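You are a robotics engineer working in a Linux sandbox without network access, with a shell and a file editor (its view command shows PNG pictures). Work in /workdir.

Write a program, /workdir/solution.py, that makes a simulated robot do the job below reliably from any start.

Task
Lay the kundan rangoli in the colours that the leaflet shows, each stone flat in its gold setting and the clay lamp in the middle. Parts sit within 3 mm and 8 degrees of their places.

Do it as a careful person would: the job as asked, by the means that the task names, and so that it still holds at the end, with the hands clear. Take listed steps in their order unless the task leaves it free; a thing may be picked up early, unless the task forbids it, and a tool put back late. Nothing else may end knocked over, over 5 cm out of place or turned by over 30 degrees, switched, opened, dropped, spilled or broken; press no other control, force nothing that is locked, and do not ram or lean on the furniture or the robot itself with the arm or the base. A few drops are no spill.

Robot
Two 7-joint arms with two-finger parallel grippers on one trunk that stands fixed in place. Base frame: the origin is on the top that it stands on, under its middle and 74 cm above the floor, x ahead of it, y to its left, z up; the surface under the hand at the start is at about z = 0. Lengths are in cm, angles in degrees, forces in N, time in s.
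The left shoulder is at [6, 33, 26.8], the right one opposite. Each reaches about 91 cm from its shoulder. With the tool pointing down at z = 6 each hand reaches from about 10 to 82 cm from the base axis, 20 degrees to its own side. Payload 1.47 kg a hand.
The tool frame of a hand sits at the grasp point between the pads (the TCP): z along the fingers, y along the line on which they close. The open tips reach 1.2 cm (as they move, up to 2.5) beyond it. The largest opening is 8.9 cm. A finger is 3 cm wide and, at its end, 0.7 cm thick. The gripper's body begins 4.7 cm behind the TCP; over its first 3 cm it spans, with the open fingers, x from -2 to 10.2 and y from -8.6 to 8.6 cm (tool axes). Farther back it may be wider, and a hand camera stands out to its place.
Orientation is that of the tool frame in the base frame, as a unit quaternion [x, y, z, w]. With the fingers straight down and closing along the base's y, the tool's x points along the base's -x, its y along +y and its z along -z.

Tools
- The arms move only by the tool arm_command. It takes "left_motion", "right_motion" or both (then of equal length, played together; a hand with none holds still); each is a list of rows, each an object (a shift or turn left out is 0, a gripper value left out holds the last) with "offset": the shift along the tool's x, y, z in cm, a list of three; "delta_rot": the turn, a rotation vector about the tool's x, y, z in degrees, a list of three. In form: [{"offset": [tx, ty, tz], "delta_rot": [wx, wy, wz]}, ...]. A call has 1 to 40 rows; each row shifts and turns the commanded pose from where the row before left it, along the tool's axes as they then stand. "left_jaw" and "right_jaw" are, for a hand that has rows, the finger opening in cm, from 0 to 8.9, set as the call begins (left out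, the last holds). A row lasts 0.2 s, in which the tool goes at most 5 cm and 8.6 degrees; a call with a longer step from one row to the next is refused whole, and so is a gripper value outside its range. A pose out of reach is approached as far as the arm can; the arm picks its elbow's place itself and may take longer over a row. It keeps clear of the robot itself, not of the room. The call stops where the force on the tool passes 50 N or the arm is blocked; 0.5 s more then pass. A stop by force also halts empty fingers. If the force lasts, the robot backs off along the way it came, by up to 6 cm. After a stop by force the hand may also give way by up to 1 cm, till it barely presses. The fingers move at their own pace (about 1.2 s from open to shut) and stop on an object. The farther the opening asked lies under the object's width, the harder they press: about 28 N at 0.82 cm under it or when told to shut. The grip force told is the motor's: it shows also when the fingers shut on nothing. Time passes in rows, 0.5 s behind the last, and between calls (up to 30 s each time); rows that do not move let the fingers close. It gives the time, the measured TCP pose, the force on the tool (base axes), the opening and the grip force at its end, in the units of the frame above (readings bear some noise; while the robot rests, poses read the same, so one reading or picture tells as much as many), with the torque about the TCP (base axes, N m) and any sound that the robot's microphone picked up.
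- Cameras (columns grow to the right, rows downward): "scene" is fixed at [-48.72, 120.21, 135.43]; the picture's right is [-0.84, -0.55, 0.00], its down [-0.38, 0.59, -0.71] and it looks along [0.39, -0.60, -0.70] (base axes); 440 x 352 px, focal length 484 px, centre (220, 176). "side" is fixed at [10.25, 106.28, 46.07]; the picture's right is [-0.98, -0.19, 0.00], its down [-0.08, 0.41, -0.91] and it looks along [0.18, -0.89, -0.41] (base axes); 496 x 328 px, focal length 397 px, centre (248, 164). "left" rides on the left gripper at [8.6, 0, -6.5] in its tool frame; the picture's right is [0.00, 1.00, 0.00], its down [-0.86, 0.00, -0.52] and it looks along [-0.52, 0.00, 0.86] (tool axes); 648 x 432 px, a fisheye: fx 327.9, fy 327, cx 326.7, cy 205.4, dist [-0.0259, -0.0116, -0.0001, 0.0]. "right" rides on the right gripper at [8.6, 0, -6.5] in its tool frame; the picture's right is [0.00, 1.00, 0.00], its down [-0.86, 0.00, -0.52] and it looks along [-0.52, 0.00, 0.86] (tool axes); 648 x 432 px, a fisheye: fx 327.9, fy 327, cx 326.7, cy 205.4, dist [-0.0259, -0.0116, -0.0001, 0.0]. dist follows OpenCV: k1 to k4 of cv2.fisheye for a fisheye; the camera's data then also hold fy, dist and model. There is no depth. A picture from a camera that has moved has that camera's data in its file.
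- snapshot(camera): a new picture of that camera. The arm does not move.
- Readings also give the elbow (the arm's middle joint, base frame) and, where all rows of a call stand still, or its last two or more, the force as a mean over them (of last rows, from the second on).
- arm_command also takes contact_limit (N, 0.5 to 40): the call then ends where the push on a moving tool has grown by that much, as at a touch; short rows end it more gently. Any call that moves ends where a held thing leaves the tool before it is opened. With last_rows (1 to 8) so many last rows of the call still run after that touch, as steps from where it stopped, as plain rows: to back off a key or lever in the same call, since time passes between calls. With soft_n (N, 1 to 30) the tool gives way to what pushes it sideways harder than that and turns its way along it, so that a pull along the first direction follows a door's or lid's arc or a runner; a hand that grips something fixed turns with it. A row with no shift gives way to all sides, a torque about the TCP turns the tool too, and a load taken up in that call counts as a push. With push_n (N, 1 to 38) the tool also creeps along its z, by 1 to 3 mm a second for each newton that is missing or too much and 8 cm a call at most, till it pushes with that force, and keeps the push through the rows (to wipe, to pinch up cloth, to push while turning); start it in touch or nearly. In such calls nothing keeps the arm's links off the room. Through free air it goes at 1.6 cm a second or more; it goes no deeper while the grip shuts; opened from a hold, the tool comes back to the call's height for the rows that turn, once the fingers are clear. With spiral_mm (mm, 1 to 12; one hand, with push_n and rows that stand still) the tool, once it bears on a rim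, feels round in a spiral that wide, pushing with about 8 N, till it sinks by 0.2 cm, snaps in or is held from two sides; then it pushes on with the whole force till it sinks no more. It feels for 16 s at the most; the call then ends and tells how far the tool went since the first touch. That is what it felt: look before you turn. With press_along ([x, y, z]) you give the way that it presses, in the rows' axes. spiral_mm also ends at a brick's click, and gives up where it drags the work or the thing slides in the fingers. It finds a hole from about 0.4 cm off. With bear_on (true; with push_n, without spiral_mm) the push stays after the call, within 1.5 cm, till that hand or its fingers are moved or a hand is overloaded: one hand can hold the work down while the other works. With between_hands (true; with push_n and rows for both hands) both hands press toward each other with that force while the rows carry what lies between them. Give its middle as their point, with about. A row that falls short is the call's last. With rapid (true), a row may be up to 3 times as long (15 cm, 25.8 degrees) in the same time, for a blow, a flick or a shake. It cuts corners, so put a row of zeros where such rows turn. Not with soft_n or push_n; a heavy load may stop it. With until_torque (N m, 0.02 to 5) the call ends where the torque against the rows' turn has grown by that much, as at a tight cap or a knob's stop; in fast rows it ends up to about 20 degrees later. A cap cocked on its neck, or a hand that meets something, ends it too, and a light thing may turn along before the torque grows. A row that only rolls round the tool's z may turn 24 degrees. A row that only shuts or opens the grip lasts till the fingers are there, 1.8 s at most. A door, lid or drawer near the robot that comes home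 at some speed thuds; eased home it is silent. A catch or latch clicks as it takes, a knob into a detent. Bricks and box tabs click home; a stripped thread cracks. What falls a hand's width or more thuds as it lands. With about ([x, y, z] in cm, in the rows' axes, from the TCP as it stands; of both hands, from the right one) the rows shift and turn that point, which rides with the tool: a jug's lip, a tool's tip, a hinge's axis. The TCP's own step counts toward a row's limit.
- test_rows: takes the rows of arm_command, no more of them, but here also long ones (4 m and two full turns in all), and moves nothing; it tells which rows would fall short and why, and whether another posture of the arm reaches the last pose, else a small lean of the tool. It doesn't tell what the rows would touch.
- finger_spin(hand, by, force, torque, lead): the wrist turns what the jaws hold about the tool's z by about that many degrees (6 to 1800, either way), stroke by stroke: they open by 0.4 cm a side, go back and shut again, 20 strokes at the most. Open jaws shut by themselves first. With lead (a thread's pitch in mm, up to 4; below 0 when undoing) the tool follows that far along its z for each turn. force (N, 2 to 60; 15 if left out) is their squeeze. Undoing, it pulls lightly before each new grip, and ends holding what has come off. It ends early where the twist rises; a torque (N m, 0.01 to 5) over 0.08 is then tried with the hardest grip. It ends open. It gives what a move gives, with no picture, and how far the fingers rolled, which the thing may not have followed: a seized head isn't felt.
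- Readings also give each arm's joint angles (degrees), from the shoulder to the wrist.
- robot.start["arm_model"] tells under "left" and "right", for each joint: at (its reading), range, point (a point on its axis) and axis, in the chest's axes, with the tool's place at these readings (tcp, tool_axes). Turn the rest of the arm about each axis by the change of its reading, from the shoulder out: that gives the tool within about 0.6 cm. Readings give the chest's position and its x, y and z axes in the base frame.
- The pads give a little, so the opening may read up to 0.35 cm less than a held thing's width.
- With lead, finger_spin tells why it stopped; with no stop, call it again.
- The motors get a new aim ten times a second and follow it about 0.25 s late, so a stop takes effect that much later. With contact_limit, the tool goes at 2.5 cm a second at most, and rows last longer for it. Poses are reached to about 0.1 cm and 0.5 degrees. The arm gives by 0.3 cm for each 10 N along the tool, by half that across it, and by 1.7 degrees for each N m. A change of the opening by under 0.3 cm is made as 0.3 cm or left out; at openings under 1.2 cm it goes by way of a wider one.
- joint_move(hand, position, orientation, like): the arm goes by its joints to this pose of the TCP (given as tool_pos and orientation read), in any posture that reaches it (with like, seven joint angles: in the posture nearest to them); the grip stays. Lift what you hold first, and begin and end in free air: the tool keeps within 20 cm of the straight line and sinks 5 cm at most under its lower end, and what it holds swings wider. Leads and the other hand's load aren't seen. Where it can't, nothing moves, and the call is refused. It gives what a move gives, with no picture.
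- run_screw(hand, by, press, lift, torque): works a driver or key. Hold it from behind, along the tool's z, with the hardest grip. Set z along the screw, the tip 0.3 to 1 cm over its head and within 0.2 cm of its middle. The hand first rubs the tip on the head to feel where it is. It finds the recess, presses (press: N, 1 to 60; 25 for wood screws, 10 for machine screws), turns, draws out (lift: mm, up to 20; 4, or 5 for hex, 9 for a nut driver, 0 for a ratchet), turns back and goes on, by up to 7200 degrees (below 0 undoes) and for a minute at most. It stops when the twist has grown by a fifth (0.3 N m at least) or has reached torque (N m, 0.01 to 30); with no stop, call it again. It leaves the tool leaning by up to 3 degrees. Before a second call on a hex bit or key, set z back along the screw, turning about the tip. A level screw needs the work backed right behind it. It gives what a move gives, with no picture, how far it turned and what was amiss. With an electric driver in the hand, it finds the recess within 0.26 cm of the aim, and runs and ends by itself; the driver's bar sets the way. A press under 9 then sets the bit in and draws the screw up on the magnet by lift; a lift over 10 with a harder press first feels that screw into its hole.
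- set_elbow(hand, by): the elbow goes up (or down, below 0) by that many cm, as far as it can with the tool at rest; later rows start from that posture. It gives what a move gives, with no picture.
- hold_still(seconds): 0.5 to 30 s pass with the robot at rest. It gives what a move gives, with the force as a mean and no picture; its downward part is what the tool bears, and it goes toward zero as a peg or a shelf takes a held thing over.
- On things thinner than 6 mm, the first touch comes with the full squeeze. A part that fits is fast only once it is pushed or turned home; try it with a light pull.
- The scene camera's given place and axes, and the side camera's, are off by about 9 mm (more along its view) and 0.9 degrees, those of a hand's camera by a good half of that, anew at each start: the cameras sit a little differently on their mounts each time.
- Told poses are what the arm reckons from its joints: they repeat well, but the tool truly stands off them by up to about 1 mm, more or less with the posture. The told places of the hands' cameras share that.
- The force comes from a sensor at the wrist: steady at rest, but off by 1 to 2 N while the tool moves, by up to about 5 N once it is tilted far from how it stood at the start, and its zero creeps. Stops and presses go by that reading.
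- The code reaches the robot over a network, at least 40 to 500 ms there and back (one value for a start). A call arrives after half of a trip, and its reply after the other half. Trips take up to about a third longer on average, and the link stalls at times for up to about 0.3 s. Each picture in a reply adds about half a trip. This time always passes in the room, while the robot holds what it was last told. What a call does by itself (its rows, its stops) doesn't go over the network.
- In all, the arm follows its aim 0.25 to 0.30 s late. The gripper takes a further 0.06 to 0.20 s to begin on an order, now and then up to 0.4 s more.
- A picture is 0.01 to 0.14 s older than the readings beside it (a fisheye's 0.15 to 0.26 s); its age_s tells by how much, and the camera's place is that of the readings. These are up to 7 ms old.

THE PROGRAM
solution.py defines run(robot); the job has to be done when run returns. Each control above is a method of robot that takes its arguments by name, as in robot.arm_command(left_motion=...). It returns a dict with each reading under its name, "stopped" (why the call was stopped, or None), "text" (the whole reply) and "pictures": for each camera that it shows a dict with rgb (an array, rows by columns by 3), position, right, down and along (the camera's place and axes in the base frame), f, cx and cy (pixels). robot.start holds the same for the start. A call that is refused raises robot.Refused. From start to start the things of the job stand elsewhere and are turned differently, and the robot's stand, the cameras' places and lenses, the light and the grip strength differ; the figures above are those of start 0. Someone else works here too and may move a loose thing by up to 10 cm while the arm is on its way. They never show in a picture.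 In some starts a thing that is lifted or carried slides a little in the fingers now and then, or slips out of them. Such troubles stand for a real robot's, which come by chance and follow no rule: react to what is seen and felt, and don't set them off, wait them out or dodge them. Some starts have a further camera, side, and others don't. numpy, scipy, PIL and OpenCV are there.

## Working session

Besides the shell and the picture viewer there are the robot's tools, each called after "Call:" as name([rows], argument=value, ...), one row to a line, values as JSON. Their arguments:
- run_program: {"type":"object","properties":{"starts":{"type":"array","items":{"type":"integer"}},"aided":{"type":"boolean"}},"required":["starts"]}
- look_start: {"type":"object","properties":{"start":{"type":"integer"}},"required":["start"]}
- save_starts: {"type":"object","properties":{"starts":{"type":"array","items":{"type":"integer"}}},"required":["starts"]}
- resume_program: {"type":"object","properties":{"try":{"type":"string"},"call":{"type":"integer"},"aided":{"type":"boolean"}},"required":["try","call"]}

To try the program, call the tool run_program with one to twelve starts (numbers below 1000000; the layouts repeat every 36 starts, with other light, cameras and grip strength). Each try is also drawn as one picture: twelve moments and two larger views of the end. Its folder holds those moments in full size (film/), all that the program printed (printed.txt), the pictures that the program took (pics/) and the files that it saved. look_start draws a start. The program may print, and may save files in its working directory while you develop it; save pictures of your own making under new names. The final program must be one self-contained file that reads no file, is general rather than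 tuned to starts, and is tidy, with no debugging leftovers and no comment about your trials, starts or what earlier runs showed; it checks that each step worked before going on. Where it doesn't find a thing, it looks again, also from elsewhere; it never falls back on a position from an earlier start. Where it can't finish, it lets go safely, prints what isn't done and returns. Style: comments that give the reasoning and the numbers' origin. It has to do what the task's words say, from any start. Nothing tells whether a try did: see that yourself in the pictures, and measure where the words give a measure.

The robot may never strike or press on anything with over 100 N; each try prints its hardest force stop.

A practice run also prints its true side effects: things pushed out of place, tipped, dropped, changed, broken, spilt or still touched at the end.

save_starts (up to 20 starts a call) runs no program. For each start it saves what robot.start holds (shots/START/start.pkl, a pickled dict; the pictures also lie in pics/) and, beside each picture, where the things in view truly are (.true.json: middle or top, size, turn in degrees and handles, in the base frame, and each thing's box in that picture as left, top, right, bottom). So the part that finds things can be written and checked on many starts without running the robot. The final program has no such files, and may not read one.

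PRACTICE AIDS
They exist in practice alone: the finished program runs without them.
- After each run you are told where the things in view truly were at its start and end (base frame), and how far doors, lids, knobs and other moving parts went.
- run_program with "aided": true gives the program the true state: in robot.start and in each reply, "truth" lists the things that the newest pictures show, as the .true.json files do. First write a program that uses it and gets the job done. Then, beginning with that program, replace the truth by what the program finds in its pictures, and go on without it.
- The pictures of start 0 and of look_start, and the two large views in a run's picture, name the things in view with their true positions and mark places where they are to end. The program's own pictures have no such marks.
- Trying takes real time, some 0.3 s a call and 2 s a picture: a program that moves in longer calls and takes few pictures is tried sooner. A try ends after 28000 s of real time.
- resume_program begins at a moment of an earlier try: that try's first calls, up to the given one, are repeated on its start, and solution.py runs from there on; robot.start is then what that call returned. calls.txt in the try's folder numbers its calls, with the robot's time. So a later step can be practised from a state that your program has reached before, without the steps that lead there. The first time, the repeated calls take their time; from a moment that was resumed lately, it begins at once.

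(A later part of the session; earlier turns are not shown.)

Call:
run_program(starts=[29,24,0,7])

```text
start 29: the program ran to its end; ended at 728 s after 414 calls; force stops 0; side effects: none; picture: runs/016_start29/film.png
truly, at the start (base frame, cm): drop stone middle [26.9, -26.5, 1.9], turned -142.0 degrees; drop stone middle [15.0, 38.6, 1.0], turned 3.0 degrees; drop stone middle [40.6, -49.9, 1.0], turned 92.0 degrees; drop stone middle [42.5, 46.4, 1.0], turned 89.0 degrees; drop stone middle [39.7, 34.1, 1.9], turned 91.0 degrees; drop stone middle [14.6, 9.7, 1.0], turned 155.0 degrees; diamond stone middle [25.2, -38.6, 1.9], turned -178.0 degrees; diamond stone middle [42.4, -38.3, 1.9], turned -62.0 degrees; diamond stone middle [49.4, -36.3, 1.9], turned 6.0 degrees; diamond stone middle [49.9, 36.1, 1.9], turned 95.0 degrees; diamond stone middle [47.3, 21.6, 1.9], turned -24.0 degrees; diamond stone middle [31.7, -33.5, 1.9], turned -55.0 degrees; octagon stone middle [45.1, -30.3, 1.9], turned 81.0 degrees; octagon stone middle [15.2, -44.3, 1.0], turned -148.0 degrees; octagon stone middle [25.1, 24.6, 1.9], turned 5.0 degrees; octagon stone middle [10.6, 21.6, 1.0], turned -92.0 degrees
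truly, at the end (base frame, cm): drop stone middle [34.5, -9.9, 2.8], turned -90.0 degrees; drop stone middle [15.0, 38.6, 1.0], turned 3.0 degrees; drop stone middle [32.3, 19.1, 1.9], turned 30.0 degrees; drop stone middle [42.5, 46.4, 1.0], turned 89.0 degrees; drop stone middle [40.5, 0.4, 2.8], turned 30.0 degrees; drop stone middle [28.5, -6.5, 2.8], turned -150.0 degrees; diamond stone middle [25.2, -38.6, 1.9], turned -178.0 degrees; diamond stone middle [49.4, -36.3, 1.9], turned 6.0 degrees; diamond stone middle [49.9, 36.1, 1.9], turned 95.0 degrees; diamond stone middle [47.3, 21.6, 1.9], turned -24.0 degrees; diamond stone middle [31.7, -33.5, 1.9], turned -55.0 degrees; octagon stone middle [25.1, 24.6, 1.9], turned 5.0 degrees; octagon stone middle [10.6, 21.6, 1.0], turned -92.0 degrees; octagon stone middle [45.0, 33.1, 1.9], turned -84.0 degrees; clay lamp middle [34.5, -3.1, 3.0], turned 60.0 degrees
Not done: no free way for the arm
Not done: the red drop at 150 degrees
Not done: the green drop at 90 degrees
Not done: the green drop at 330 degrees
Not done: the orange diamond at 0 degrees
Not done: the orange diamond at 120 degrees
Not done: the orange diamond at 240 degrees
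Not done: the blue diamond at 60 degrees
Not done: the blue diamond at 180 degrees
Not done: the blue diamond at 300 degrees
Not done: the pink octagon at 90 degrees
Not done: the pink octagon at 210 degrees
Not done: the pink octagon at 330 degrees
Not done: the yellow octagon at 30 degrees
Not done: the yellow octagon at 150 degrees
Not done: the yellow octagon at 270 degrees
laid 4 setbacks 124 calls 414 real 800

start 24: the program ran to its end; ended at 1218 s after 567 calls; force stops 0; side effects: none; picture: runs/016_start24/film.png
truly, at the start (base frame, cm): drop stone middle [24.9, -32.5, 1.9], turned 102.0 degrees; drop stone middle [47.9, 10.2, 1.9], turned 131.0 degrees; drop stone middle [10.2, -54.1, 1.0], turned -29.0 degrees; drop stone middle [23.1, 17.2, 1.9], turned 2.0 degrees; drop stone middle [33.2, 36.1, 1.0], turned 145.0 degrees; drop stone middle [13.5, 2.1, 1.0], turned -50.0 degrees; diamond stone middle [48.4, -49.5, 1.9], turned -94.0 degrees; diamond stone middle [41.5, -50.2, 1.9], turned 126.0 degrees; diamond stone middle [45.3, -43.1, 1.9], turned -75.0 degrees; diamond stone middle [42.2, 34.1, 1.0], turned -84.0 degrees; diamond stone middle [34.9, 24.2, 1.9], turned -126.0 degrees; diamond stone middle [33.5, -54.9, 1.6], turned -76.0 degrees; octagon stone middle [22.1, -47.0, 1.9], turned -33.0 degrees; octagon stone middle [6.9, -42.0, 1.0], turned 94.0 degrees; octagon stone middle [23.9, 32.7, 1.0], turned -137.0 degrees; octagon stone middle [41.7, 17.0, 1.9], turned 109.0 degrees
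truly, at the end (base frame, cm): drop stone middle [28.5, -9.5, 2.8], turned 150.0 degrees; drop stone middle [28.5, -16.4, 2.8], turned -150.0 degrees; drop stone middle [34.5, -19.9, 2.8], turned -90.0 degrees; drop stone middle [40.6, -16.5, 2.8], turned -30.0 degrees; drop stone middle [40.5, -9.5, 2.8], turned 30.0 degrees; drop stone middle [34.5, -6.0, 2.8], turned 90.0 degrees; diamond stone middle [23.8, -13.0, 2.8], turned 0.0 degrees; diamond stone middle [45.2, -12.9, 2.8], turned 180.0 degrees; diamond stone middle [39.9, -22.3, 2.8], turned -60.0 degrees; diamond stone middle [29.1, -3.7, 2.8], turned 120.0 degrees; diamond stone middle [39.9, -3.7, 2.8], turned 60.0 degrees; diamond stone middle [29.1, -22.2, 2.8], turned 60.0 degrees; octagon stone middle [45.2, -6.9, 2.8], turned -105.0 degrees; octagon stone middle [45.2, -19.1, 2.8], turned 15.0 degrees; octagon stone middle [23.8, -6.9, 2.8], turned -165.0 degrees; octagon stone middle [34.5, -0.7, 2.8], turned 180.0 degrees
laid 19 setbacks 4 calls 567 real 1289

start 0: the program ran to its end; ended at 1090 s after 461 calls; force stops 0; side effects: none; picture: runs/016_start0/film.png
truly, at the start (base frame, cm): drop stone middle [28.4, -4.1, 1.9], turned 23.0 degrees; drop stone middle [24.8, 51.5, 1.9], turned 56.0 degrees; drop stone middle [39.3, -23.0, 1.9], turned 114.0 degrees; drop stone middle [29.2, 58.9, 1.6], turned -22.0 degrees; drop stone middle [21.6, 37.3, 1.9], turned -111.0 degrees; drop stone middle [37.3, 37.1, 1.9], turned -171.0 degrees; diamond stone middle [24.5, -30.7, 1.0], turned 73.0 degrees; diamond stone middle [15.1, 8.3, 1.0], turned 11.0 degrees; diamond stone middle [9.1, -13.4, 1.0], turned -102.0 degrees; diamond stone middle [22.2, 59.1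, 1.4], turned -154.0 degrees; diamond stone middle [50.1, 52.1, 1.9], turned -91.0 degrees; diamond stone middle [49.0, -18.6, 1.9], turned -1.0 degrees; octagon stone middle [50.6, -13.2, 1.9], turned 147.0 degrees; octagon stone middle [26.8, -23.1, 1.9], turned 26.0 degrees; octagon stone middle [46.2, 43.7, 1.9], turned -38.0 degrees; octagon stone middle [30.3, 38.6, 1.9], turned -98.0 degrees
truly, at the end (base frame, cm): drop stone middle [34.5, 10.0, 2.8], turned -91.0 degrees; drop stone middle [40.6, 13.5, 2.8], turned -30.0 degrees; drop stone middle [28.4, 20.5, 2.8], turned 150.0 degrees; drop stone middle [28.4, 13.5, 2.8], turned -150.0 degrees; drop stone middle [40.5, 20.5, 2.8], turned 30.0 degrees; drop stone middle [34.5, 24.0, 2.8], turned 90.0 degrees; diamond stone middle [39.9, 7.7, 2.8], turned -60.0 degrees; diamond stone middle [29.1, 7.7, 2.8], turned 60.0 degrees; diamond stone middle [23.8, 17.0, 2.8], turned 0.0 degrees; diamond stone middle [45.2, 17.0, 2.8], turned -1.0 degrees; diamond stone middle [39.9, 26.2, 2.8], turned 59.0 degrees; diamond stone middle [29.1, 26.2, 2.8], turned 120.0 degrees; octagon stone middle [34.5, 4.7, 2.8], turned -45.0 degrees; octagon stone middle [23.8, 10.9, 2.8], turned -150.0 degrees; octagon stone middle [45.2, 23.2, 2.8], turned 165.0 degrees; octagon stone middle [34.5, 29.3, 2.8], turned -135.0 degrees
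laid 19 setbacks 2 calls 461 real 1142

start 7: the program ran to its end; ended at 1184 s after 604 calls; force stops 0; side effects: none; picture: runs/016_start7/film.png
truly, at the start (base frame, cm): drop stone middle [50.5, -22.5, 1.9], turned -124.0 degrees; drop stone middle [48.3, 46.3, 1.9], turned -155.0 degrees; drop stone middle [39.0, -40.0, 1.0], turned 162.0 degrees; drop stone middle [38.0, 50.0, 1.0], turned -138.0 degrees; drop stone middle [12.6, 0.8, 1.0], turned -179.0 degrees; drop stone middle [27.8, 42.7, 1.9], turned 170.0 degrees; diamond stone middle [9.7, -8.5, 1.0], turned -71.0 degrees; diamond stone middle [49.0, -29.6, 1.9], turned 76.0 degrees; diamond stone middle [16.4, -29.2, 1.0], turned -143.0 degrees; diamond stone middle [20.6, 35.6, 1.9], turned 99.0 degrees; diamond stone middle [46.1, 32.5, 1.9], turned -152.0 degrees; diamond stone middle [31.6, -41.0, 1.0], turned -65.0 degrees; octagon stone middle [36.5, -13.0, 1.9], turned -5.0 degrees; octagon stone middle [41.4, -31.5, 1.9], turned -4.0 degrees; octagon stone middle [31.6, 54.0, 1.0], turned -25.0 degrees; octagon stone middle [15.6, 24.5, 1.0], turned 150.0 degrees
truly, at the end (base frame, cm): drop stone middle [40.5, 10.5, 2.8], turned 30.0 degrees; drop stone middle [34.5, 13.9, 2.8], turned 90.0 degrees; drop stone middle [28.5, 10.5, 2.8], turned 150.0 degrees; drop stone middle [40.5, 3.6, 2.8], turned -30.0 degrees; drop stone middle [34.5, 0.1, 2.8], turned -90.0 degrees; drop stone middle [28.5, 3.5, 2.8], turned -149.0 degrees; diamond stone middle [23.8, 7.0, 2.8], turned -180.0 degrees; diamond stone middle [45.2, 7.0, 2.8], turned -180.0 degrees; diamond stone middle [39.9, -2.3, 2.8], turned -60.0 degrees; diamond stone middle [29.1, 16.2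, 2.8], turned -60.0 degrees; diamond stone middle [39.9, 16.2, 2.8], turned -120.0 degrees; diamond stone middle [29.1, -2.2, 2.8], turned 60.0 degrees; octagon stone middle [23.8, 13.2, 2.8], turned 60.0 degrees; octagon stone middle [23.8, 0.8, 2.8], turned -104.0 degrees; octagon stone middle [45.1, 13.2, 2.8], turned 120.0 degrees; octagon stone middle [45.2, 0.8, 2.8], turned 105.0 degrees
laid 19 setbacks 10 calls 604 real 1248
```

```bash
cd /workdir && for s in 24 0 7; do echo "--- $s"; grep -E "SETBACK|DOUBT|REFUSED|would|leant" runs/016_start$s/log.txt | cut -c1-150; done; echo; grep -n "SETBACK" runs/016_start29/log.txt | cut -c1-110 | awk '{$1="";$2="";$3=""; print}' | sort | uniq -c | sort -rn | head; grep -n -m1 "no free way" runs/016_start29/log.txt
```

```text
--- 24
[  77  158]     REFUSED joint_move it found no way there; nothing moved [ 63.8 -23.4 -38.6 155.1  99.9 -17.5 -15.9] [ 53. -16.  -9. 156.  -4.  40.  78
[  78  158]     REFUSED joint_move it found no way there; nothing moved [ 63.8 -23.4 -38.6 155.1  99.9 -17.5 -15.9] [ 57. -18. -19. 156.  30.  21.  47
[  79  158]     REFUSED joint_move it found no way there; nothing moved [ 63.8 -23.4 -38.6 155.1  99.9 -17.5 -15.9] [ 59. -20. -25. 155.  53.   8.  26
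[ 165  332]   DOUBT 165 green drop 330 off [ 0.3 -0.1 -0. ] turn 2.7 score 0.65 
[ 183  371]   !! SETBACK the red drop has moved in the fingers (fit 0.70)
[ 257  527]   !! SETBACK the orange diamond has moved in the fingers (fit 0.50)
[ 311  636]   !! SETBACK the orange diamond has moved in the fingers (fit 0.66)
[ 328  675]   !! SETBACK the blue diamond has moved in the fingers (fit 0.49)
[ 538 1150]     arm_command right at [  7.59 -43.35   3.47] w 2.48 F [1.3, -2.1, -0.7]  ['right hand out of reach, approached as far as the arm can: r
[ 564 1208]   DOUBT 564 yellow octagon 270 off [-0.2   0.13  0.  ] turn 3.5 score 0.23 
[ 564 1208]   DOUBT 564 pink octagon 330 off [-0.3  0.1 -0. ] turn 6.0 score 0.49 
--- 0
[  50  108]   !! SETBACK the blue diamond is no longer where it was (fit 0.00)
[  64  142]   !! SETBACK the clay lamp has moved in the fingers (fit 0.68)
[ 136  320]     REFUSED joint_move it found no way there; nothing moved [ 35.1 -19.3 -31.3 155.1 104.7 -15.5  73.5] [ 39.  -9. -18. 149.  -5.  40.  54
[ 137  320]     REFUSED joint_move it found no way there; nothing moved [ 35.1 -19.3 -31.3 155.1 104.7 -15.5  73.5] [ 37. -14. -25. 152.  50.  12.  64
[ 139  324]     REFUSED joint_move it found no way there; nothing moved [ 33.2 -17.2 -26.7 153.9  88.4  -5.8  69.1] [ 37. -14. -25. 152.  50.  12.  64
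[ 458 1077]   DOUBT 458 yellow octagon 270 off [-0.08  0.18 -0.  ] turn 2.4 score 0.45 
[ 458 1077]   DOUBT 458 pink octagon 330 off [ 0.06 -0.02  0.  ] turn 6.2 score 0.59 
[ 458 1077]   DOUBT 458 yellow octagon 30 off [-0.03  0.    0.  ] turn 7.0 score 0.86 
--- 7
[  76  134]   !! SETBACK the red drop is not where it was measured (fit 0.18)
[ 120  221]   !! SETBACK no free grasp on the red drop (fit 0.27)
[ 124  232]   !! SETBACK the red drop is no longer where it was (fit 0.27)
[ 127  237]     REFUSED joint_move it found no way there; nothing moved [   1.7  -19.8   -1.    84.6   -1.    50.3 -153.5] [ -23.  -12.    1.  151.   
[ 137  258]   !! SETBACK the green drop is not in the fingers (fit 0.59)
[ 153  281]   !! SETBACK the green drop has moved in the fingers (fit 0.59)
[ 175  330]   DOUBT 175 green drop 330 off [-0.23  0.15 -0.  ] turn 0.2 score 0.66 
[ 213  397]   !! SETBACK the green drop is not in the fingers (fit 0.49)
[ 227  421]   !! SETBACK the green drop is not in the fingers (fit 0.78)
[ 310  595]     arm_command left at [ 17.02 -29.05   7.69] w 3.6 F [0.3, -0.2, 0.2]  ['left hand out of reach, approached as far as the arm can: row 7
[ 311  595]   !! SETBACK the fingers did not get down to the blue diamond (fit 0.86)
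[ 378  734]     REFUSED joint_move it found no way there; nothing moved [ 31.8 -25.7 -18.3 162.4 107.9 -15.2  38.6] [ 35. -25.   1. 163.   1.  42. -58
[ 379  734]     REFUSED joint_move it found no way there; nothing moved [ 31.8 -25.7 -18.3 162.4 107.9 -15.2  38.6] [ 33. -25.  -9. 163.  54.  13. -10
[ 381  736]     REFUSED joint_move it found no way there; nothing moved [ 31.9 -25.6 -14.5 162.6  90.   -5.9  23.1] [ 33. -25.  -9. 163.  54.  13. -10
[ 382  736]     REFUSED joint_move it found no way there; nothing moved [ 31.9 -25.6 -14.5 162.6  90.   -5.9  23.1] [ 33. -25. -11. 163.  66.   7.   1
[ 382  736]   !! SETBACK a move was refused: it found no way there; nothing moved (fit 0.83)
[ 383  736]     REFUSED joint_move it found no way there; nothing moved [ 31.9 -25.6 -14.5 162.6  90.   -5.9  23.1] [  7.  -5.  -1. 145.  -0.  40.   6
[ 384  736]     REFUSED joint_move it found no way there; nothing moved [ 31.9 -25.6 -14.5 162.6  90.   -5.9  23.1] [ 19. -15.  -8. 154.  45.  17.  15
[ 385  736]     REFUSED joint_move it found no way there; nothing moved [ 31.9 -25.6 -14.5 162.6  90.   -5.9  23.1] [ 24. -19. -10. 157.  60.   9.  17
[ 437  850]     REFUSED joint_move it found no way there; nothing moved [ 63.7 -14.4 -31.6 146.5 105.1 -15.2   8.6] [ 38.   8.   4. 130.  -1.  43.  70
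[ 438  850]     REFUSED joint_move it found no way there; nothing moved [ 63.7 -14.4 -31.6 146.5 105.1 -15.2   8.6] [ 51.  -3. -14. 138.  52.  14.  39
[ 440  852]     REFUSED joint_move it found no way there; nothing moved [ 61.3 -10.6 -27.2 143.2  89.5  -6.3  16.7] [ 51.  -3. -14. 138.  52.  14.  39
[ 444  856]   !! SETBACK the blue diamond has moved in the fingers (fit 0.62)
[ 492  960]     REFUSED joint_move it found no way there; nothing moved [ 94.  -24.1 -16.6 162.5 157.7 -41.   93.3] [ 82. -23.  -8. 140.  30.  41. 159
[ 494  963]     REFUSED joint_move it found no way there; nothing moved [ 90.6 -23.8 -14.  155.1 115.4 -14.5 115.4] [ 82. -23.  -8. 140.  30.  41. 159
[ 495  963]     REFUSED joint_move it found no way there; nothing moved [ 90.6 -23.8 -14.  155.1 115.4 -14.5 115.4] [ 86. -23. -11. 148.  73.  13. 137
[ 564 1103]     REFUSED joint_move it found no way there; nothing moved [ -0.7 -20.    0.6  85.1   0.1  49.9 150.5] [ -6. -12.   0. 151.   0.  41.  94
[ 601 1173]   DOUBT 601 orange diamond 240 off [-0.02  0.64 -0.  ] turn 0.1 score 0.26 
[ 601 1173]   DOUBT 601 blue diamond 300 off [ 0.07 -0.05 -0.  ] turn 0.8 score 0.36 

    122    !! SETBACK no free way for the arm (fit 0.64)
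      1    !! SETBACK the red drop has moved in the fingers (fit 0.63)
      1    !! SETBACK the fingers did not get down to the green drop (fit 0.64)
151:[ 172  342]   !! SETBACK no free way for the arm (fit 0.64)
```

```bash
cd /workdir && sed -n 135,153p runs/016_start29/log.txt | cut -c1-220; echo; for s in 24 0 7 29; do grep -B3 "has moved in the fingers" runs/016_start$s/log.txt | grep -E "held|touch" | cut -c1-120; echo; done; awk '/\[  66 /,/\[ 128 /' runs/016_start7/log.txt | grep -vE "arm_command|held|plate|touch" | cut -c1-180
```

```text
[ 155  312]   held 155 d [-0.01  0.02  0.  ] pitch -1.0 score 0.74 
[ 156  316]     arm_command left at [28.97 -6.17  4.78] w 3.28 F [0.2, 0.0, 0.2] STOP:in row 15 (left hand): the force on the tool changed by as muc  
[ 157  316]   touch 157 height -0.03 xy [-0.04 -0.02] turn [-0.02  0.   -0.28]
[ 157  316]   held 157 d [-0.03  0.02  0.  ] pitch -0.8 score 0.82 
[ 158  320]     arm_command left at [29.02 -6.17  9.9 ] w 4.33 F [0.2, 0.2, -0.1]   
[ 159  320]   plate 159 [ 0.05 -0.06  0.04]
[ 159  320]   seated 159 green drop 210 off [ 0.01  0.04 -0.  ] turn 0.1 score 0.85 
[ 159  320] == handle green drop [15.03 38.75  1.  ] setbacks 0 seen 5 True
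[ 166  331]   lying green [163, 166] [14.94 38.59  1.01] tilt 0.0 yaw 2.6 face 0 score 0.80 props 0 cpu 0.7 
[ 166  331]   grasp left ASIDE tool [15.7  38.62  3.07] tilt 32 open 4.4 cost 62 q [-19. -28.   4. 166.  -5.  74. -10.] cpu 1.2
[ 168  337]   refit 168 [14.94 38.61  1.  ] tilt 0.0 yaw 2.8 score 0.64 
[ 169  340]     arm_command left at [16.3  38.59  6.78] w 4.33 F [0.3, 0.9, 0.9]  ['left hand out of reach, approached as far as the arm can: row 11 (row 11: the arm would me'] 
[ 170  340]   !! SETBACK the fingers did not get down to the green drop (fit 0.64)
[ 171  342]     arm_command left at [16.26 38.59  7.14] w 4.33 F [0.2, 0.8, 0.8]  ['left hand out of reach, approached as far as the arm can: row 2 (row 2: the arm would meet'] 
[ 171  342] == handle green drop [42.42 45.12  1.  ] setbacks 0 seen 9 True
[ 172  342]     arm_command left at [16.27 38.59  7.13] w 4.33 F [0.2, 0.6, 0.7]  ['left hand out of reach, approached as far as the arm can: row 1 (row 1: the arm would meet'] 
[ 172  342]   !! SETBACK no free way for the arm (fit 0.64)
[ 173  345]     arm_command left at [16.27 38.59  7.13] w 4.33 F [0.2, 0.9, 0.7]  ['left hand out of reach, approached as far as the arm can: row 1 (row 1: the arm would meet'] 
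[ 173  345] == handle green drop [14.94 38.61  1.  ] setbacks 1 seen 8 True

[ 183  371]   held 183 d [0.05 0.01 0.  ] pitch 3.2 score 0.70 
[ 257  527]   touch 257 height 0.00 xy [ 0.01 -0.03] turn [-0.22 -0.12  0.1 ]
[ 257  527]   held 257 d [0.18 0.02 0.  ] pitch 1.5 score 0.50 
[ 311  636]   held 311 d [0.18 0.07 0.  ] pitch 1.1 score 0.66 
[ 328  675]   held 328 d [0.17 0.05 0.  ] pitch -2.4 score 0.49 

[  64  142]   held 64 d [-0.01 -0.01 -0.  ] pitch -2.9 score 0.68 

[ 153  281]   held 153 d [ 0.22 -0.02  0.01] pitch 6.8 score 0.59 
[ 444  856]   held 444 d [ 0.17 -0.    0.01] pitch -0.1 score 0.62 

[ 114  230]   held 114 d [0.13 0.05 0.01] pitch 3.2 score 0.63 

[  68  122]   seated 68 clay lamp 0 off [-0.06  0.01  0.  ] turn 0.7 score 0.74 
[  68  122] == handle red drop [13.09  1.38  1.  ] setbacks 0 seen 6 True
[  72  126]   lying red [70, 72] [12.59  0.9   1.06] tilt 0.1 yaw -178.9 face 0 score 0.76 props 0 cpu 0.5 
[  72  126]   grasp right straight tool [13.03  0.91  3.43] tilt 16 open 4.4 cost 39 q [ 77.  -6.  -8. 147.  19.  47.  54.] cpu 0.2
[  74  129]   refit 74 [12.62  0.89  1.08] tilt 0.1 yaw -179.3 score 0.90 
[  76  134]   !! SETBACK the red drop is not where it was measured (fit 0.18)
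[  77  136] == handle red drop [ 50.76 -22.32   1.9 ] setbacks 0 seen 2 True
[  81  142]   lying red [79, 81] [ 50.59 -22.52   1.99] tilt 0.1 yaw -124.0 face 0 score 0.69 props 0 cpu 0.6 
[  81  142]   lying orange [79, 81] [ 49.12 -29.55   1.81] tilt 179.9 yaw 76.0 face 1 score 0.66 props 0 cpu 0.3 
[  81  142]   grasp right straight tool [ 50.95 -21.99   4.01] tilt 0 open 4.4 cost 13 q [ 34.  10. -20. 128.   5.  42. 134.] cpu 0.2
[  83  148]   refit 83 [ 50.58 -22.53   1.97] tilt 0.1 yaw -124.5 score 0.72 
[  85  153]   refit 85 [ 50.58 -22.56   1.95] tilt 0.0 yaw -124.3 score 0.67 
[  98  178]   seated 98 red drop 30 off [-0.02  0.06 -0.  ] turn 0.9 score 0.85 
[  98  178] == handle red drop [ 39.32 -40.13   1.  ] setbacks 0 seen 4 True
[ 102  185]   lying red [100, 102] [ 39.   -40.05   1.03] tilt 0.0 yaw 161.2 face 0 score 0.73 props 0 cpu 0.6 
[ 102  185]   lying orange [100, 102] [ 31.61 -40.96   0.99] tilt 0.1 yaw -65.9 face 0 score 0.75 props 0 cpu 0.3 
[ 102  185]   grasp right straight tool [ 39.6  -40.26   3.05] tilt 0 open 4.4 cost 13 q [-15. -11.   2. 153.   1.  39.   6.] cpu 0.2
[ 104  188]   refit 104 [ 39.01 -40.06   1.06] tilt 0.1 yaw 161.1 score 0.73 
[ 106  193]   refit 106 [ 39.03 -40.08   1.09] tilt 0.1 yaw 161.1 score 0.77 
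[ 115  212]   new part red drop [8.05 4.4  1.  ] 32
[ 115  212]   seated 115 red drop 150 off [ 0.05 -0.01 -0.  ] turn 0.5 score 0.88 
[ 115  212] == handle red drop [8.05 4.4  1.  ] setbacks 0 seen 1 True
[ 120  221]   lying red [117, 120] [7.36 4.03 1.07] tilt 0.0 yaw -173.7 face 0 score 0.73 props 0 cpu 0.7 
[ 120  221]   lying red [117, 120] None face None score 0.00 props 0 cpu 0.0 
[ 120  221]   grasp NONE
[ 120  221]   !! SETBACK no free grasp on the red drop (fit 0.27)
[ 120  221] == handle red drop [12.62  0.89  1.08] setbacks 1 seen 9 True
[ 124  232]   gone red drop [12.62  0.89  1.08]
[ 124  232]   !! SETBACK the red drop is no longer where it was (fit 0.27)
[ 124  232] == handle green drop [27.83 42.72  1.9 ] setbacks 0 seen 3 True
[ 127  237]     REFUSED joint_move it found no way there; nothing moved [   1.7  -19.8   -1.    84.6   -1.    50.3 -153.5] [ -23.  -12.    1.  151.    0.   41. -122.]
[ 132  246]   lying green [130, 132] [27.7  42.69  1.95] tilt 0.1 yaw 169.5 face 0 score 0.80 props 0 cpu 0.7 
[ 132  246]   grasp left straight tool [28.66 42.51  4.15] tilt 8 open 4.4 cost 25 q [-27. -27.   8. 164.  -0.  50. 150.] cpu 0.2
[ 134  250]   refit 134 [27.74 42.7   1.96] tilt 0.1 yaw 169.7 score 0.68 
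[ 136  254]   refit 136 [27.73 42.71  1.98] tilt 0.1 yaw 169.8 score 0.59 
[ 137  258]   !! SETBACK the green drop is not in the fingers (fit 0.59)
[ 140  260]   new part green drop [28.08 42.41  1.9 ] 23
[ 142  262] == handle green drop [28.08 42.41  1.9 ] setbacks 0 seen 2 True
[ 146  268]   lying green [144, 146] [27.74 42.5   1.91] tilt 0.1 yaw 170.8 face 0 score 0.88 props 0 cpu 0.7 
[ 146  268]   grasp left straight tool [28.7  42.34  4.1 ] tilt 8 open 4.4 cost 25 q [-22. -27.   3. 164.  -3.  50. -26.] cpu 0.2
[ 148  270]   refit 148 [27.74 42.51  1.93] tilt 0.1 yaw 170.7 score 0.86 
[ 150  274]   refit 150 [27.74 42.51  1.94] tilt 0.2 yaw 170.7 score 0.75 
[ 153  281]   !! SETBACK the green drop has moved in the fingers (fit 0.59)
[ 153  281]   put aside
[ 155  284]   set down [27.68 29.27  1.91] tilt 0.2 yaw 150.0 tool [28.56 28.76  4.1 ] tilt 8
[ 157  295] == handle green drop [38.09 50.17  1.  ] setbacks 0 seen 11 True
[ 161  302]   lying green [159, 161] [37.91 50.04  0.98] tilt 0.1 yaw -137.7 face 0 score 0.64 props 0 cpu 0.6 
[ 161  302]   lying yellow [159, 161] [31.48 54.08  0.98] tilt 0.0 yaw -25.0 face 0 score 0.84 props 0 cpu 0.3 
[ 161  302]   grasp left straight tool [38.92 50.97  3.35] tilt 16 open 4.4 cost 56 q [ -1.   8. -30. 129.   8.  60.   6.] cpu 0.2
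[ 163  305]   refit 163 [37.92 50.02  1.01] tilt 0.1 yaw -138.1 score 0.82 
[ 165  310]   refit 165 [37.93 50.01  1.03] tilt 0.1 yaw -138.2 score 0.73 
[ 175  330]   DOUBT 175 green drop 330 off [-0.23  0.15 -0.  ] turn 0.2 score 0.66 
[ 175  330]   check seat green drop
[ 176  332]     joint_move left at [38.64  3.49 11.85] w 4.2 F [0.5, 0.2, -0.2]   OFF 13 [  30.   -2.   11.  148.   -7.   18. -162.] [  44.    4.   -2.  132.    0.   44. -138.] [  
[ 177  332]   seated 177 green drop 330 off [-0.11  0.04 -0.  ] turn 0.4 score 0.86 
[ 177  332] == handle green drop [48.55 46.66  1.9 ] setbacks 0 seen 12 True
[ 181  339]   lying green [179, 181] [48.25 46.3   1.92] tilt 0.0 yaw -154.8 face 0 score 0.80 props 0 cpu 0.7 
[ 181  339]   grasp left straight tool [48.83 46.57  3.94] tilt 0 open 4.4 cost 13 q [ -6.   7. -12. 131.   2.  41.   6.] cpu 0.2
[ 183  342]   refit 183 [48.24 46.31  1.94] tilt 0.1 yaw -155.0 score 0.79 
[ 185  347]   refit 185 [48.26 46.31  1.95] tilt 0.2 yaw -155.1 score 0.76 
[ 204  378]   seated 204 green drop 90 off [ 0.01 -0.03 -0.  ] turn 0.4 score 0.78 
[ 204  378] == handle green drop [27.98 29.17  1.9 ] setbacks 1 seen 7 True
[ 208  385]   lying green [206, 208] [27.72 29.16  1.9 ] tilt 0.0 yaw 148.6 face 0 score 0.83 props 0 cpu 0.6 
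[ 208  385]   grasp left straight tool [28.55 28.66  4.09] tilt 8 open 4.4 cost 25 q [  3. -31.  12. 166.   5.  52. 158.] cpu 0.2
[ 210  390]   refit 210 [27.75 29.15  1.91] tilt 0.0 yaw 148.9 score 0.69 
[ 212  394]   refit 212 [27.75 29.15  1.94] tilt 0.1 yaw 149.0 score 0.49 
[ 213  397]   !! SETBACK the green drop is not in the fingers (fit 0.49)
[ 216  400]   new part green drop [27.81 28.71  1.9 ] 23
[ 218  402] == handle green drop [27.81 28.71  1.9 ] setbacks 0 seen 2 True
[ 222  409]   lying green [220, 222] [27.56 28.97  1.91] tilt 0.1 yaw 141.2 face 0 score 0.80 props 0 cpu 0.8 
[ 222  409]   grasp left straight tool [28.32 28.36  4.11] tilt 8 open 4.4 cost 25 q [  6. -32.  10. 167.   2.  52. -26.] cpu 0.1
[ 224  412]   refit 224 [27.59 28.98  1.94] tilt 0.1 yaw 141.1 score 0.86 
[ 226  417]   refit 226 [27.6  28.96  1.94] tilt 0.3 yaw 141.0 score 0.78 
[ 227  421]   !! SETBACK the green drop is not in the fingers (fit 0.78)
[ 230  424]   new part green drop [27.79 29.05  1.9 ] 26
[ 232  426]   new part green drop [25.99 29.42  1.9 ] 26
[ 232  426] == handle green drop [28.86 28.23  1.9 ] setbacks 0 seen 2 True
[ 236  432]   lying green [234, 236] [27.45 29.13  1.9 ] tilt 0.1 yaw 157.7 face 0 score 0.78 props 0 cpu 0.7 
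[ 236  432]   grasp left straight tool [28.35 28.76  4.1 ] tilt 8 open 4.4 cost 25 q [ 10. -31.   2. 166.  -0.  52. -10.] cpu 0.1
[ 238  436]   refit 238 [27.47 29.12  1.93] tilt 0.1 yaw 157.8 score 0.87 
[ 240  441]   refit 240 [27.48 29.11  1.94] tilt 0.2 yaw 157.7 score 0.76 
[ 249  458]   seated 249 green drop 210 off [ 0.1   0.08 -0.  ] turn 0.2 score 0.78 
[ 249  458] == handle red drop [7.36 4.03 1.07] setbacks 2 seen 5 True
[ 253  466]   lying red [251, 253] [7.3  4.01 1.03] tilt 0.0 yaw -173.2 face 0 score 0.74 props 0 cpu 0.7 
[ 253  466]   grasp left ASIDE tool [9.25 4.24 2.82] tilt 56 open 4.4 cost 55 q [  19.   10.   23.  139.   37.   76. -154.] cpu 1.0
[ 256  476]   refit 256 [7.27 4.   1.02] tilt 0.0 yaw -173.0 score 0.74 
[ 258  482]   refit 258 [7.4  4.03 1.21] tilt 0.2 yaw -173.1 score 0.91 
[ 259  487]   put aside
[ 261  489]   set down [ 23.71 -13.09   2.37] tilt 11.6 yaw -150.0 tool [ 24.97 -12.36   4.19] tilt 44
[ 263  500] == handle red drop [ 23.65 -12.99   2.62] setbacks 2 seen 8 True
[ 269  508]   lying red [267, 269] [ 23.65 -13.13   1.94] tilt 0.1 yaw -148.9 face 0 score 0.85 props 0 cpu 0.6 
[ 269  508]   grasp right straight tool [ 24.2  -12.79   3.96] tilt 0 open 4.4 cost 13 q [ 43. -28.   6. 166.   4.  41.  14.] cpu 0.1
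[ 271  512]   refit 271 [ 23.67 -13.12   1.96] tilt 0.1 yaw -148.9 score 0.77 
[ 273  517]   refit 273 [ 23.68 -13.12   1.98] tilt 0.1 yaw -148.8 score 0.75 
[ 282  534]   seated 282 red drop 270 off [ 0.01  0.06 -0.  ] turn 0.2 score 0.88 
[ 282  534] == handle blue diamond [ 9.7  -8.44  1.  ] setbacks 0 seen 13 True
[ 287  546]   lying blue [284, 287] [ 9.65 -8.47  1.01] tilt 0.1 yaw -71.2 face 0 score 0.87 props 0 cpu 0.3 
[ 287  546]   grasp right straight tool [ 9.65 -8.47  3.07] tilt 0 open 3.6 cost 13 q [  99.  -36.  -20.  170.  -17.   46. -162.] cpu 0.3
[ 289  550]   refit 289 [ 9.67 -8.48  1.04] tilt 0.0 yaw -71.1 score 0.93 
[ 291  554]   refit 291 [ 9.68 -8.5   1.06] tilt 0.1 yaw -71.1 score 0.91 
[ 300  572]   seated 300 blue diamond 180 off [-0.    0.06  0.  ] turn 0.5 score 0.97 
[ 300  572] == handle blue diamond [ 16.4  -28.95   1.  ] setbacks 0 seen 12 True
[ 305  582]   lying blue [302, 305] [ 16.36 -29.12   1.04] tilt 0.0 yaw 37.3 face 0 score 0.83 props 0 cpu 0.3 
[ 305  582]   grasp left straight tool [ 16.7  -29.1    3.28] tilt 8 open 3.6 cost 51 q [ 50.  46.  39.  81. -22.  62.  94.] cpu 0.2
[ 309  592]   refit 309 [ 16.43 -29.22   1.11] tilt 0.1 yaw 37.4 score 0.86 
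[ 311  595]   !! SETBACK the fingers did not get down to the blue diamond (fit 0.86)
[ 312  597] == handle orange diamond [ 31.61 -40.96   0.99] setbacks 0 seen 12 True
[ 318  607]   lying orange [316, 318] [ 31.65 -41.     1.02] tilt 0.0 yaw -64.7 face 0 score 0.82 props 0 cpu 0.3 
[ 318  607]   grasp right straight tool [ 31.65 -41.     3.08] tilt 0 open 3.6 cost 13 q [-18. -28.   1. 167.   0.  42.  14.] cpu 0.3
[ 320  611]   refit 320 [ 31.68 -41.01   1.05] tilt 0.1 yaw -65.3 score 0.79 
[ 322  616]   refit 322 [ 31.69 -41.05   1.07] tilt 0.2 yaw -65.9 score 0.70 
[ 331  635]   seated 331 orange diamond 240 off [0.01 0.12 0.  ] turn 1.0 score 0.51 
[ 331  635] == handle orange diamond [ 49.12 -29.55   1.81] setbacks 0 seen 9 True
[ 335  642]   lying orange [333, 335] [ 49.03 -29.7    1.87] tilt 0.1 yaw 75.3 face 0 score 0.84 props 0 cpu 0.3 
[ 335  642]   lying pink [333, 335] [ 41.34 -31.52   1.88] tilt 0.0 yaw 40.2 face 0 score 0.88 props 0 cpu 0.2 
[ 335  642]   grasp right straight tool [ 49.03 -29.7    3.92] tilt 0 open 3.6 cost 13 q [  7.   4.  -2. 135.   0.  41. 142.] cpu 0.3
[ 337  648]   refit 337 [ 49.02 -29.71   1.88] tilt 0.1 yaw 76.2 score 0.74 
[ 339  653]   refit 339 [ 49.   -29.74   1.97] tilt 0.1 yaw 76.3 score 0.85 
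[ 348  670]   seated 348 orange diamond 0 off [-0.   -0.01  0.  ] turn 0.0 score 0.73 
[ 348  670] == handle blue diamond [46.01 32.47  1.9 ] setbacks 0 seen 19 True
[ 353  681]   lying blue [351, 353] [46.06 32.49  2.  ] tilt 0.1 yaw 28.0 face 0 score 0.74 props 0 cpu 0.3 
[ 353  681]   grasp left straight tool [46.05 32.49  4.06] tilt 0 open 3.6 cost 13 q [ 10.  -1. -10. 142.  -0.  39.  62.] cpu 0.3
[ 354  685]     joint_move left at [46.06 32.51 10.05] w 3.6 F [0.6, -0.3, -0.4]   OFF 12 [  4.  -4.   2. 144.   0.  41. -34.] [ 10.  -1. -10. 142.  -0.  39.  62.] [ -2.  -1.   2. 
[ 355  685]   refit 355 [46.08 32.51  2.02] tilt 0.0 yaw 27.7 score 0.86 
[ 357  689]   refit 357 [46.11 32.54  2.05] tilt 0.2 yaw 27.5 score 0.79 
[ 366  706]   seated 366 blue diamond 60 off [0.01 0.01 0.  ] turn 0.6 score 0.94 
[ 366  706] == handle orange diamond [20.62 35.54  1.9 ] setbacks 0 seen 16 True
[ 370  718]   lying orange [368, 370] [20.52 35.56  1.91] tilt 0.1 yaw -80.4 face 0 score 0.82 props 0 cpu 0.3 
[ 370  718]   grasp left straight tool [20.52 35.56  3.97] tilt 0 open 3.6 cost 13 q [ 33. -26. -31. 162. 160. -42.  86.] cpu 0.2
[ 373  724]   refit 373 [20.54 35.57  1.95] tilt 0.1 yaw -80.7 score 0.91 
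[ 375  728]   refit 375 [20.54 35.54  1.98] tilt 0.3 yaw -80.9 score 0.83 
[ 378  734]     REFUSED joint_move it found no way there; nothing moved [ 31.8 -25.7 -18.3 162.4 107.9 -15.2  38.6] [ 35. -25.   1. 163.   1.  42. -58.]
[ 379  734]     REFUSED joint_move it found no way there; nothing moved [ 31.8 -25.7 -18.3 162.4 107.9 -15.2  38.6] [ 33. -25.  -9. 163.  54.  13. -10.]
[ 381  736]     REFUSED joint_move it found no way there; nothing moved [ 31.9 -25.6 -14.5 162.6  90.   -5.9  23.1] [ 33. -25.  -9. 163.  54.  13. -10.]
[ 382  736]     REFUSED joint_move it found no way there; nothing moved [ 31.9 -25.6 -14.5 162.6  90.   -5.9  23.1] [ 33. -25. -11. 163.  66.   7.   1.]
[ 382  736]   !! SETBACK a move was refused: it found no way there; nothing moved (fit 0.83)
[ 382  736]   put aside
[ 383  736]     REFUSED joint_move it found no way there; nothing moved [ 31.9 -25.6 -14.5 162.6  90.   -5.9  23.1] [  7.  -5.  -1. 145.  -0.  40.   6.]
[ 384  736]     REFUSED joint_move it found no way there; nothing moved [ 31.9 -25.6 -14.5 162.6  90.   -5.9  23.1] [ 19. -15.  -8. 154.  45.  17.  15.]
[ 385  736]     REFUSED joint_move it found no way there; nothing moved [ 31.9 -25.6 -14.5 162.6  90.   -5.9  23.1] [ 24. -19. -10. 157.  60.   9.  17.]
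[ 390  742]   set down [44.   29.08  1.9 ] tilt 0.0 yaw 33.1 tool [44.01 29.08  3.93] tilt 0
[ 392  752] == handle orange diamond [44.04 29.06  2.  ] setbacks 1 seen 19 True
[ 396  756]   lying orange [394, 396] [43.96 29.06  1.93] tilt 0.1 yaw 33.2 face 0 score 0.80 props 0 cpu 0.3 
[ 396  756]   grasp left straight tool [43.96 29.06  3.99] tilt 0 open 3.6 cost 13 q [  24.   -5.  -18.  145.   -2.   39. -106.] cpu 0.2
[ 398  759]   refit 398 [43.95 29.04  1.98] tilt 0.1 yaw 33.3 score 0.81 
[ 400  763]   refit 400 [43.92 29.    2.03] tilt 0.2 yaw 33.1 score 0.77 
[ 409  781]   seated 409 orange diamond 120 off [ 0.06 -0.09  0.  ] turn 3.1 score 0.58 
[ 409  781] == handle blue diamond [ 16.43 -29.22   1.11] setbacks 1 seen 19 True
[ 416  796]   lying blue [413, 416] [ 16.37 -29.14   1.05] tilt 0.0 yaw 37.2 face 0 score 0.73 props 0 cpu 0.3 
[ 416  796]   grasp right ASIDE tool [ 16.79 -29.11   3.24] tilt 32 open 3.6 cost 41 q [ 14. -26.  -3. 164.   3.  74.   6.] cpu 1.8
[ 418  803]   refit 418 [ 16.42 -29.11   1.04] tilt 0.1 yaw 37.1 score 0.89 
[ 420  808]   refit 420 [ 16.42 -29.11   1.03] tilt 0.1 yaw 37.3 score 0.52 
[ 421  813]   put aside
[ 423  815]   set down [ 24.01 -28.92   2.02] tilt 4.1 yaw 33.2 tool [ 24.26 -28.92   4.13] tilt 28
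[ 425  825] == handle blue diamond [ 23.98 -28.86   2.  ] setbacks 1 seen 22 True
[ 429  834]   lying blue [427, 429] [ 24.06 -28.83   1.97] tilt 0.1 yaw 33.4 face 0 score 0.80 props 0 cpu 0.3 
[ 429  834]   grasp right straight tool [ 24.06 -28.83   4.03] tilt 0 open 3.6 cost 13 q [ 75. -23. -49. 156. 154. -43. -18.] cpu 0.3
[ 432  840]   refit 432 [ 24.03 -28.87   1.99] tilt 0.2 yaw 33.3 score 0.90 
[ 434  845]   refit 434 [ 24.   -28.91   2.03] tilt 0.3 yaw 33.2 score 0.91 
[ 437  850]     REFUSED joint_move it found no way there; nothing moved [ 63.7 -14.4 -31.6 146.5 105.1 -15.2   8.6] [ 38.   8.   4. 130.  -1.  43.  70.]
[ 438  850]     REFUSED joint_move it found no way there; nothing moved [ 63.7 -14.4 -31.6 146.5 105.1 -15.2   8.6] [ 51.  -3. -14. 138.  52.  14.  39.]
[ 440  852]     REFUSED joint_move it found no way there; nothing moved [ 61.3 -10.6 -27.2 143.2  89.5  -6.3  16.7] [ 51.  -3. -14. 138.  52.  14.  39.]
[ 444  856]   !! SETBACK the blue diamond has moved in the fingers (fit 0.62)
[ 444  856]   put aside
[ 446  859]   set down [ 46.   -12.92   1.9 ] tilt 0.0 yaw 86.9 tool [ 45.97 -12.85   3.94] tilt 0
[ 448  870] == handle blue diamond [ 46.07 -12.87   2.2 ] setbacks 2 seen 25 True
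[ 452  878]   lying blue [450, 452] [ 46.05 -12.84   1.96] tilt 0.1 yaw 87.3 face 0 score 0.88 props 0 cpu 0.3 
[ 452  878]   grasp right straight tool [ 46.05 -12.84   4.01] tilt 0 open 3.6 cost 13 q [  2.   8.  25. 132.  -5.  42. -90.] cpu 0.2
[ 454  883]   refit 454 [ 46.03 -12.82   1.99] tilt 0.1 yaw 87.0 score 0.93 
[ 456  888]   refit 456 [ 46.02 -12.77   2.04] tilt 0.2 yaw 87.0 score 0.95 
[ 465  904]   seated 465 blue diamond 300 off [-0.01  0.01  0.  ] turn 0.3 score 0.96 
[ 465  904] == handle yellow octagon [ 36.55 -12.92   1.9 ] setbacks 0 seen 26 True
[ 469  910]   lying yellow [467, 469] [ 36.54 -13.02   1.9 ] tilt 0.1 yaw -46.7 face 0 score 0.81 props 0 cpu 0.3 
[ 469  910]   grasp right straight tool [ 36.54 -13.02   3.96] tilt 0 open 3.6 cost 13 q [ 31.  -7.   3. 149.   1.  39. 102.] cpu 0.9
[ 471  913]   refit 471 [ 36.58 -13.02   1.93] tilt 0.0 yaw -49.3 score 0.88 
[ 473  918]   refit 473 [ 36.58 -13.05   1.96] tilt 0.0 yaw -49.4 score 0.84 
[ 482  936]   seated 482 yellow octagon 150 off [0.05 0.03 0.  ] turn 1.0 score 0.76 
[ 482  936] == handle yellow octagon [ 17.06 -19.45   1.  ] setbacks 0 seen 31 True
[ 486  944]   lying yellow [484, 486] [ 16.88 -19.37   1.31] tilt 90.0 yaw 92.2 face 2 score 0.82 props 0 cpu 0.3 
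[ 486  944]   grasp right ASIDE tool [ 15.9  -19.41   3.1 ] tilt 8 open 3.6 cost 59 q [ 95. -23. -17. 163. 157. -40.  94.] cpu 1.2
[ 488  951]   refit 488 [ 16.86 -19.44   1.29] tilt 90.0 yaw 92.2 score 0.83 
[ 490  956]   refit 490 [ 16.85 -19.47   1.29] tilt 90.0 yaw 92.5 score 0.80 
[ 491  960]   put aside
[ 492  960]     REFUSED joint_move it found no way there; nothing moved [ 94.  -24.1 -16.6 162.5 157.7 -41.   93.3] [ 82. -23.  -8. 140.  30.  41. 159.]
[ 494  963]     REFUSED joint_move it found no way there; nothing moved [ 90.6 -23.8 -14.  155.1 115.4 -14.5 115.4] [ 82. -23.  -8. 140.  30.  41. 159.]
[ 495  963]     REFUSED joint_move it found no way there; nothing moved [ 90.6 -23.8 -14.  155.1 115.4 -14.5 115.4] [ 86. -23. -11. 148.  73.  13. 137.]
[ 500  969]   set down [ 25.98 -14.88   2.28] tilt 26.1 yaw -84.8 tool [ 25.4  -13.88   3.9 ] tilt 56
[ 502  980] == handle yellow octagon [ 25.97 -14.8    2.28] setbacks 0 seen 34 True
[ 507  988]   lying yellow [505, 507] [ 25.61 -14.43   1.87] tilt 0.0 yaw -81.3 face 0 score 0.84 props 0 cpu 0.3 
[ 507  988]   grasp right straight tool [ 25.61 -14.43   3.93] tilt 0 open 3.6 cost 13 q [ 41. -28.   2. 166.   2.  42. -34.] cpu 0.6
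[ 509  990]   refit 509 [ 25.61 -14.43   1.88] tilt 0.0 yaw -81.8 score 0.84 
[ 511  995]   refit 511 [ 25.64 -14.4    1.96] tilt 0.0 yaw -81.4 score 0.82 
[ 520 1015]   seated 520 yellow octagon 270 off [-0.07 -0.06  0.  ] turn 2.4 score 0.63 
[ 520 1015] == handle pink octagon [ 41.34 -31.52   1.88] setbacks 0 seen 26 True
[ 524 1022]   lying pink [522, 524] [ 41.42 -31.52   1.94] tilt 0.0 yaw -4.9 face 0 score 0.87 props 0 cpu 0.3 
[ 524 1022]   grasp right straight tool [ 41.42 -31.52   4.  ] tilt 0 open 3.6 cost 13 q [  -1.   -9.    4.  151.    1.   39. -106.] cpu 0.7
[ 526 1024]   refit 526 [ 41.42 -31.51   1.96] tilt 0.0 yaw -4.7 score 0.90 
[ 528 1029]   refit 528 [ 41.42 -31.5    1.98] tilt 0.1 yaw -4.4 score 0.82 
[ 537 1048]   seated 537 pink octagon 210 off [-0.02 -0.03 -0.  ] turn 0.7 score 0.82 
[ 537 1048] == handle pink octagon [15.45 24.47  1.  ] setbacks 0 seen 29 True
[ 543 1063]   lying pink [541, 543] [15.55 24.53  1.07] tilt 0.0 yaw -74.3 face 0 score 0.76 props 0 cpu 0.3 
[ 543 1063]   grasp right straight tool [15.89 24.5   3.3 ] tilt 8 open 3.6 cost 50 q [60. 32. 20. 98. -3. 53. 86.] cpu 1.1
[ 547 1070]   refit 547 [15.74 24.56  1.06] tilt 0.0 yaw -75.7 score 0.88 
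[ 549 1075]   refit 549 [15.71 24.55  1.03] tilt 0.0 yaw -74.9 score 0.79 
[ 562 1101]   seated 562 pink octagon 330 off [ 0.05 -0.06 -0.  ] turn 0.0 score 0.79 
[ 562 1101] == handle pink octagon [33.96 35.97  1.9 ] setbacks 0 seen 33 True
[ 564 1103]     REFUSED joint_move it found no way there; nothing moved [ -0.7 -20.    0.6  85.1   0.1  49.9 150.5] [ -6. -12.   0. 151.   0.  41.  94.]
[ 569 1109]   lying pink [567, 569] [33.96 36.03  1.98] tilt 0.1 yaw 72.5 face 0 score 0.78 props 0 cpu 0.3 
[ 569 1109]   grasp left straight tool [33.96 36.03  4.04] tilt 0 open 3.6 cost 13 q [ -6. -25.  -0. 164.  -0.  41. 134.] cpu 0.5
[ 571 1112]   refit 571 [33.95 36.03  2.02] tilt 0.1 yaw 73.5 score 0.88 
[ 573 1116]   refit 573 [33.93 36.05  2.05] tilt 0.1 yaw 73.9 score 0.81 
[ 582 1133]   seated 582 pink octagon 90 off [ 0.    0.01 -0.  ] turn 0.1 score 0.85 
[ 582 1133] == handle yellow octagon [31.48 54.08  0.98] setbacks 0 seen 19 True
[ 586 1139]   lying yellow [584, 586] [31.5  54.02  0.99] tilt 0.0 yaw 21.3 face 0 score 0.79 props 0 cpu 0.3 
[ 586 1139]   grasp left straight tool [31.5  54.02  3.05] tilt 0 open 3.6 cost 13 q [-34. -14.  -6. 155.  -2.  39.   6.] cpu 0.5
[ 588 1142]   refit 588 [31.52 54.02  0.99] tilt 0.0 yaw 20.6 score 0.79 
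[ 590 1147]   refit 590 [31.55 54.04  1.05] tilt 0.0 yaw 21.0 score 0.82 
[ 599 1166]   seated 599 yellow octagon 30 off [-0.12  0.03  0.  ] turn 2.1 score 0.73 
[ 599 1166] == inspect
[ 601 1173]   seated 601 clay lamp 0 off [-0.04  0.    0.  ] turn 1.4 score 0.70 
[ 601 1173]   seated 601 red drop 30 off [-0.07  0.03  0.  ] turn 0.4 score 0.95 
[ 601 1173]   seated 601 red drop 150 off [ 0.05 -0.    0.  ] turn 1.0 score 0.96 
[ 601 1173]   seated 601 green drop 330 off [-0.09  0.11 -0.  ] turn 0.1 score 0.65 
[ 601 1173]   seated 601 green drop 90 off [-0.03 -0.01 -0.  ] turn 0.7 score 0.87 
[ 601 1173]   seated 601 green drop 210 off [ 0.03  0.09 -0.  ] turn 1.2 score 0.82 
[ 601 1173]   seated 601 red drop 270 off [-0.01  0.11 -0.  ] turn 0.2 score 0.93 
[ 601 1173]   seated 601 blue diamond 180 off [ 0.02  0.07 -0.  ] turn 0.2 score 0.97 
[ 601 1173]   DOUBT 601 orange diamond 240 off [-0.02  0.64 -0.  ] turn 0.1 score 0.26 
[ 601 1173]   seated 601 orange diamond 0 off [-0.04  0.03  0.  ] turn 5.2 score 0.52 
[ 601 1173]   seated 601 blue diamond 60 off [-0.01 -0.   -0.  ] turn 0.0 score 0.96 
[ 601 1173]   seated 601 orange diamond 120 off [-0.08 -0.03  0.  ] turn 2.7 score 0.62 
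[ 601 1173]   DOUBT 601 blue diamond 300 off [ 0.07 -0.05 -0.  ] turn 0.8 score 0.36 
[ 601 1173]   seated 601 yellow octagon 150 off [0.02 0.02 0.  ] turn 0.9 score 0.79 
[ 601 1173]   seated 601 yellow octagon 270 off [-0.1   0.16 -0.  ] turn 1.0 score 0.87 
[ 601 1173]   seated 601 pink octagon 210 off [-0.06 -0.01  0.  ] turn 2.0 score 0.81 
[ 601 1173]   seated 601 pink octagon 330 off [ 0.03 -0.03 -0.  ] turn 0.7 score 0.92 
[ 601 1173]   seated 601 pink octagon 90 off [-0.04 -0.06 -0.  ] turn 1.1 score 0.82 
[ 601 1173]   seated 601 yellow octagon 30 off [-0.11 -0.    0.  ] turn 2.9 score 0.83 
[ 603 1180]   seated 603 orange diamond 240 off [-0.1  -0.17 -0.  ] turn 0.3 score 0.85 
[ 603 1180]   seated 603 blue diamond 300 off [-0.02 -0.03 -0.  ] turn 1.2 score 0.93 
[ 604 1184] END laid 19 loose []
```

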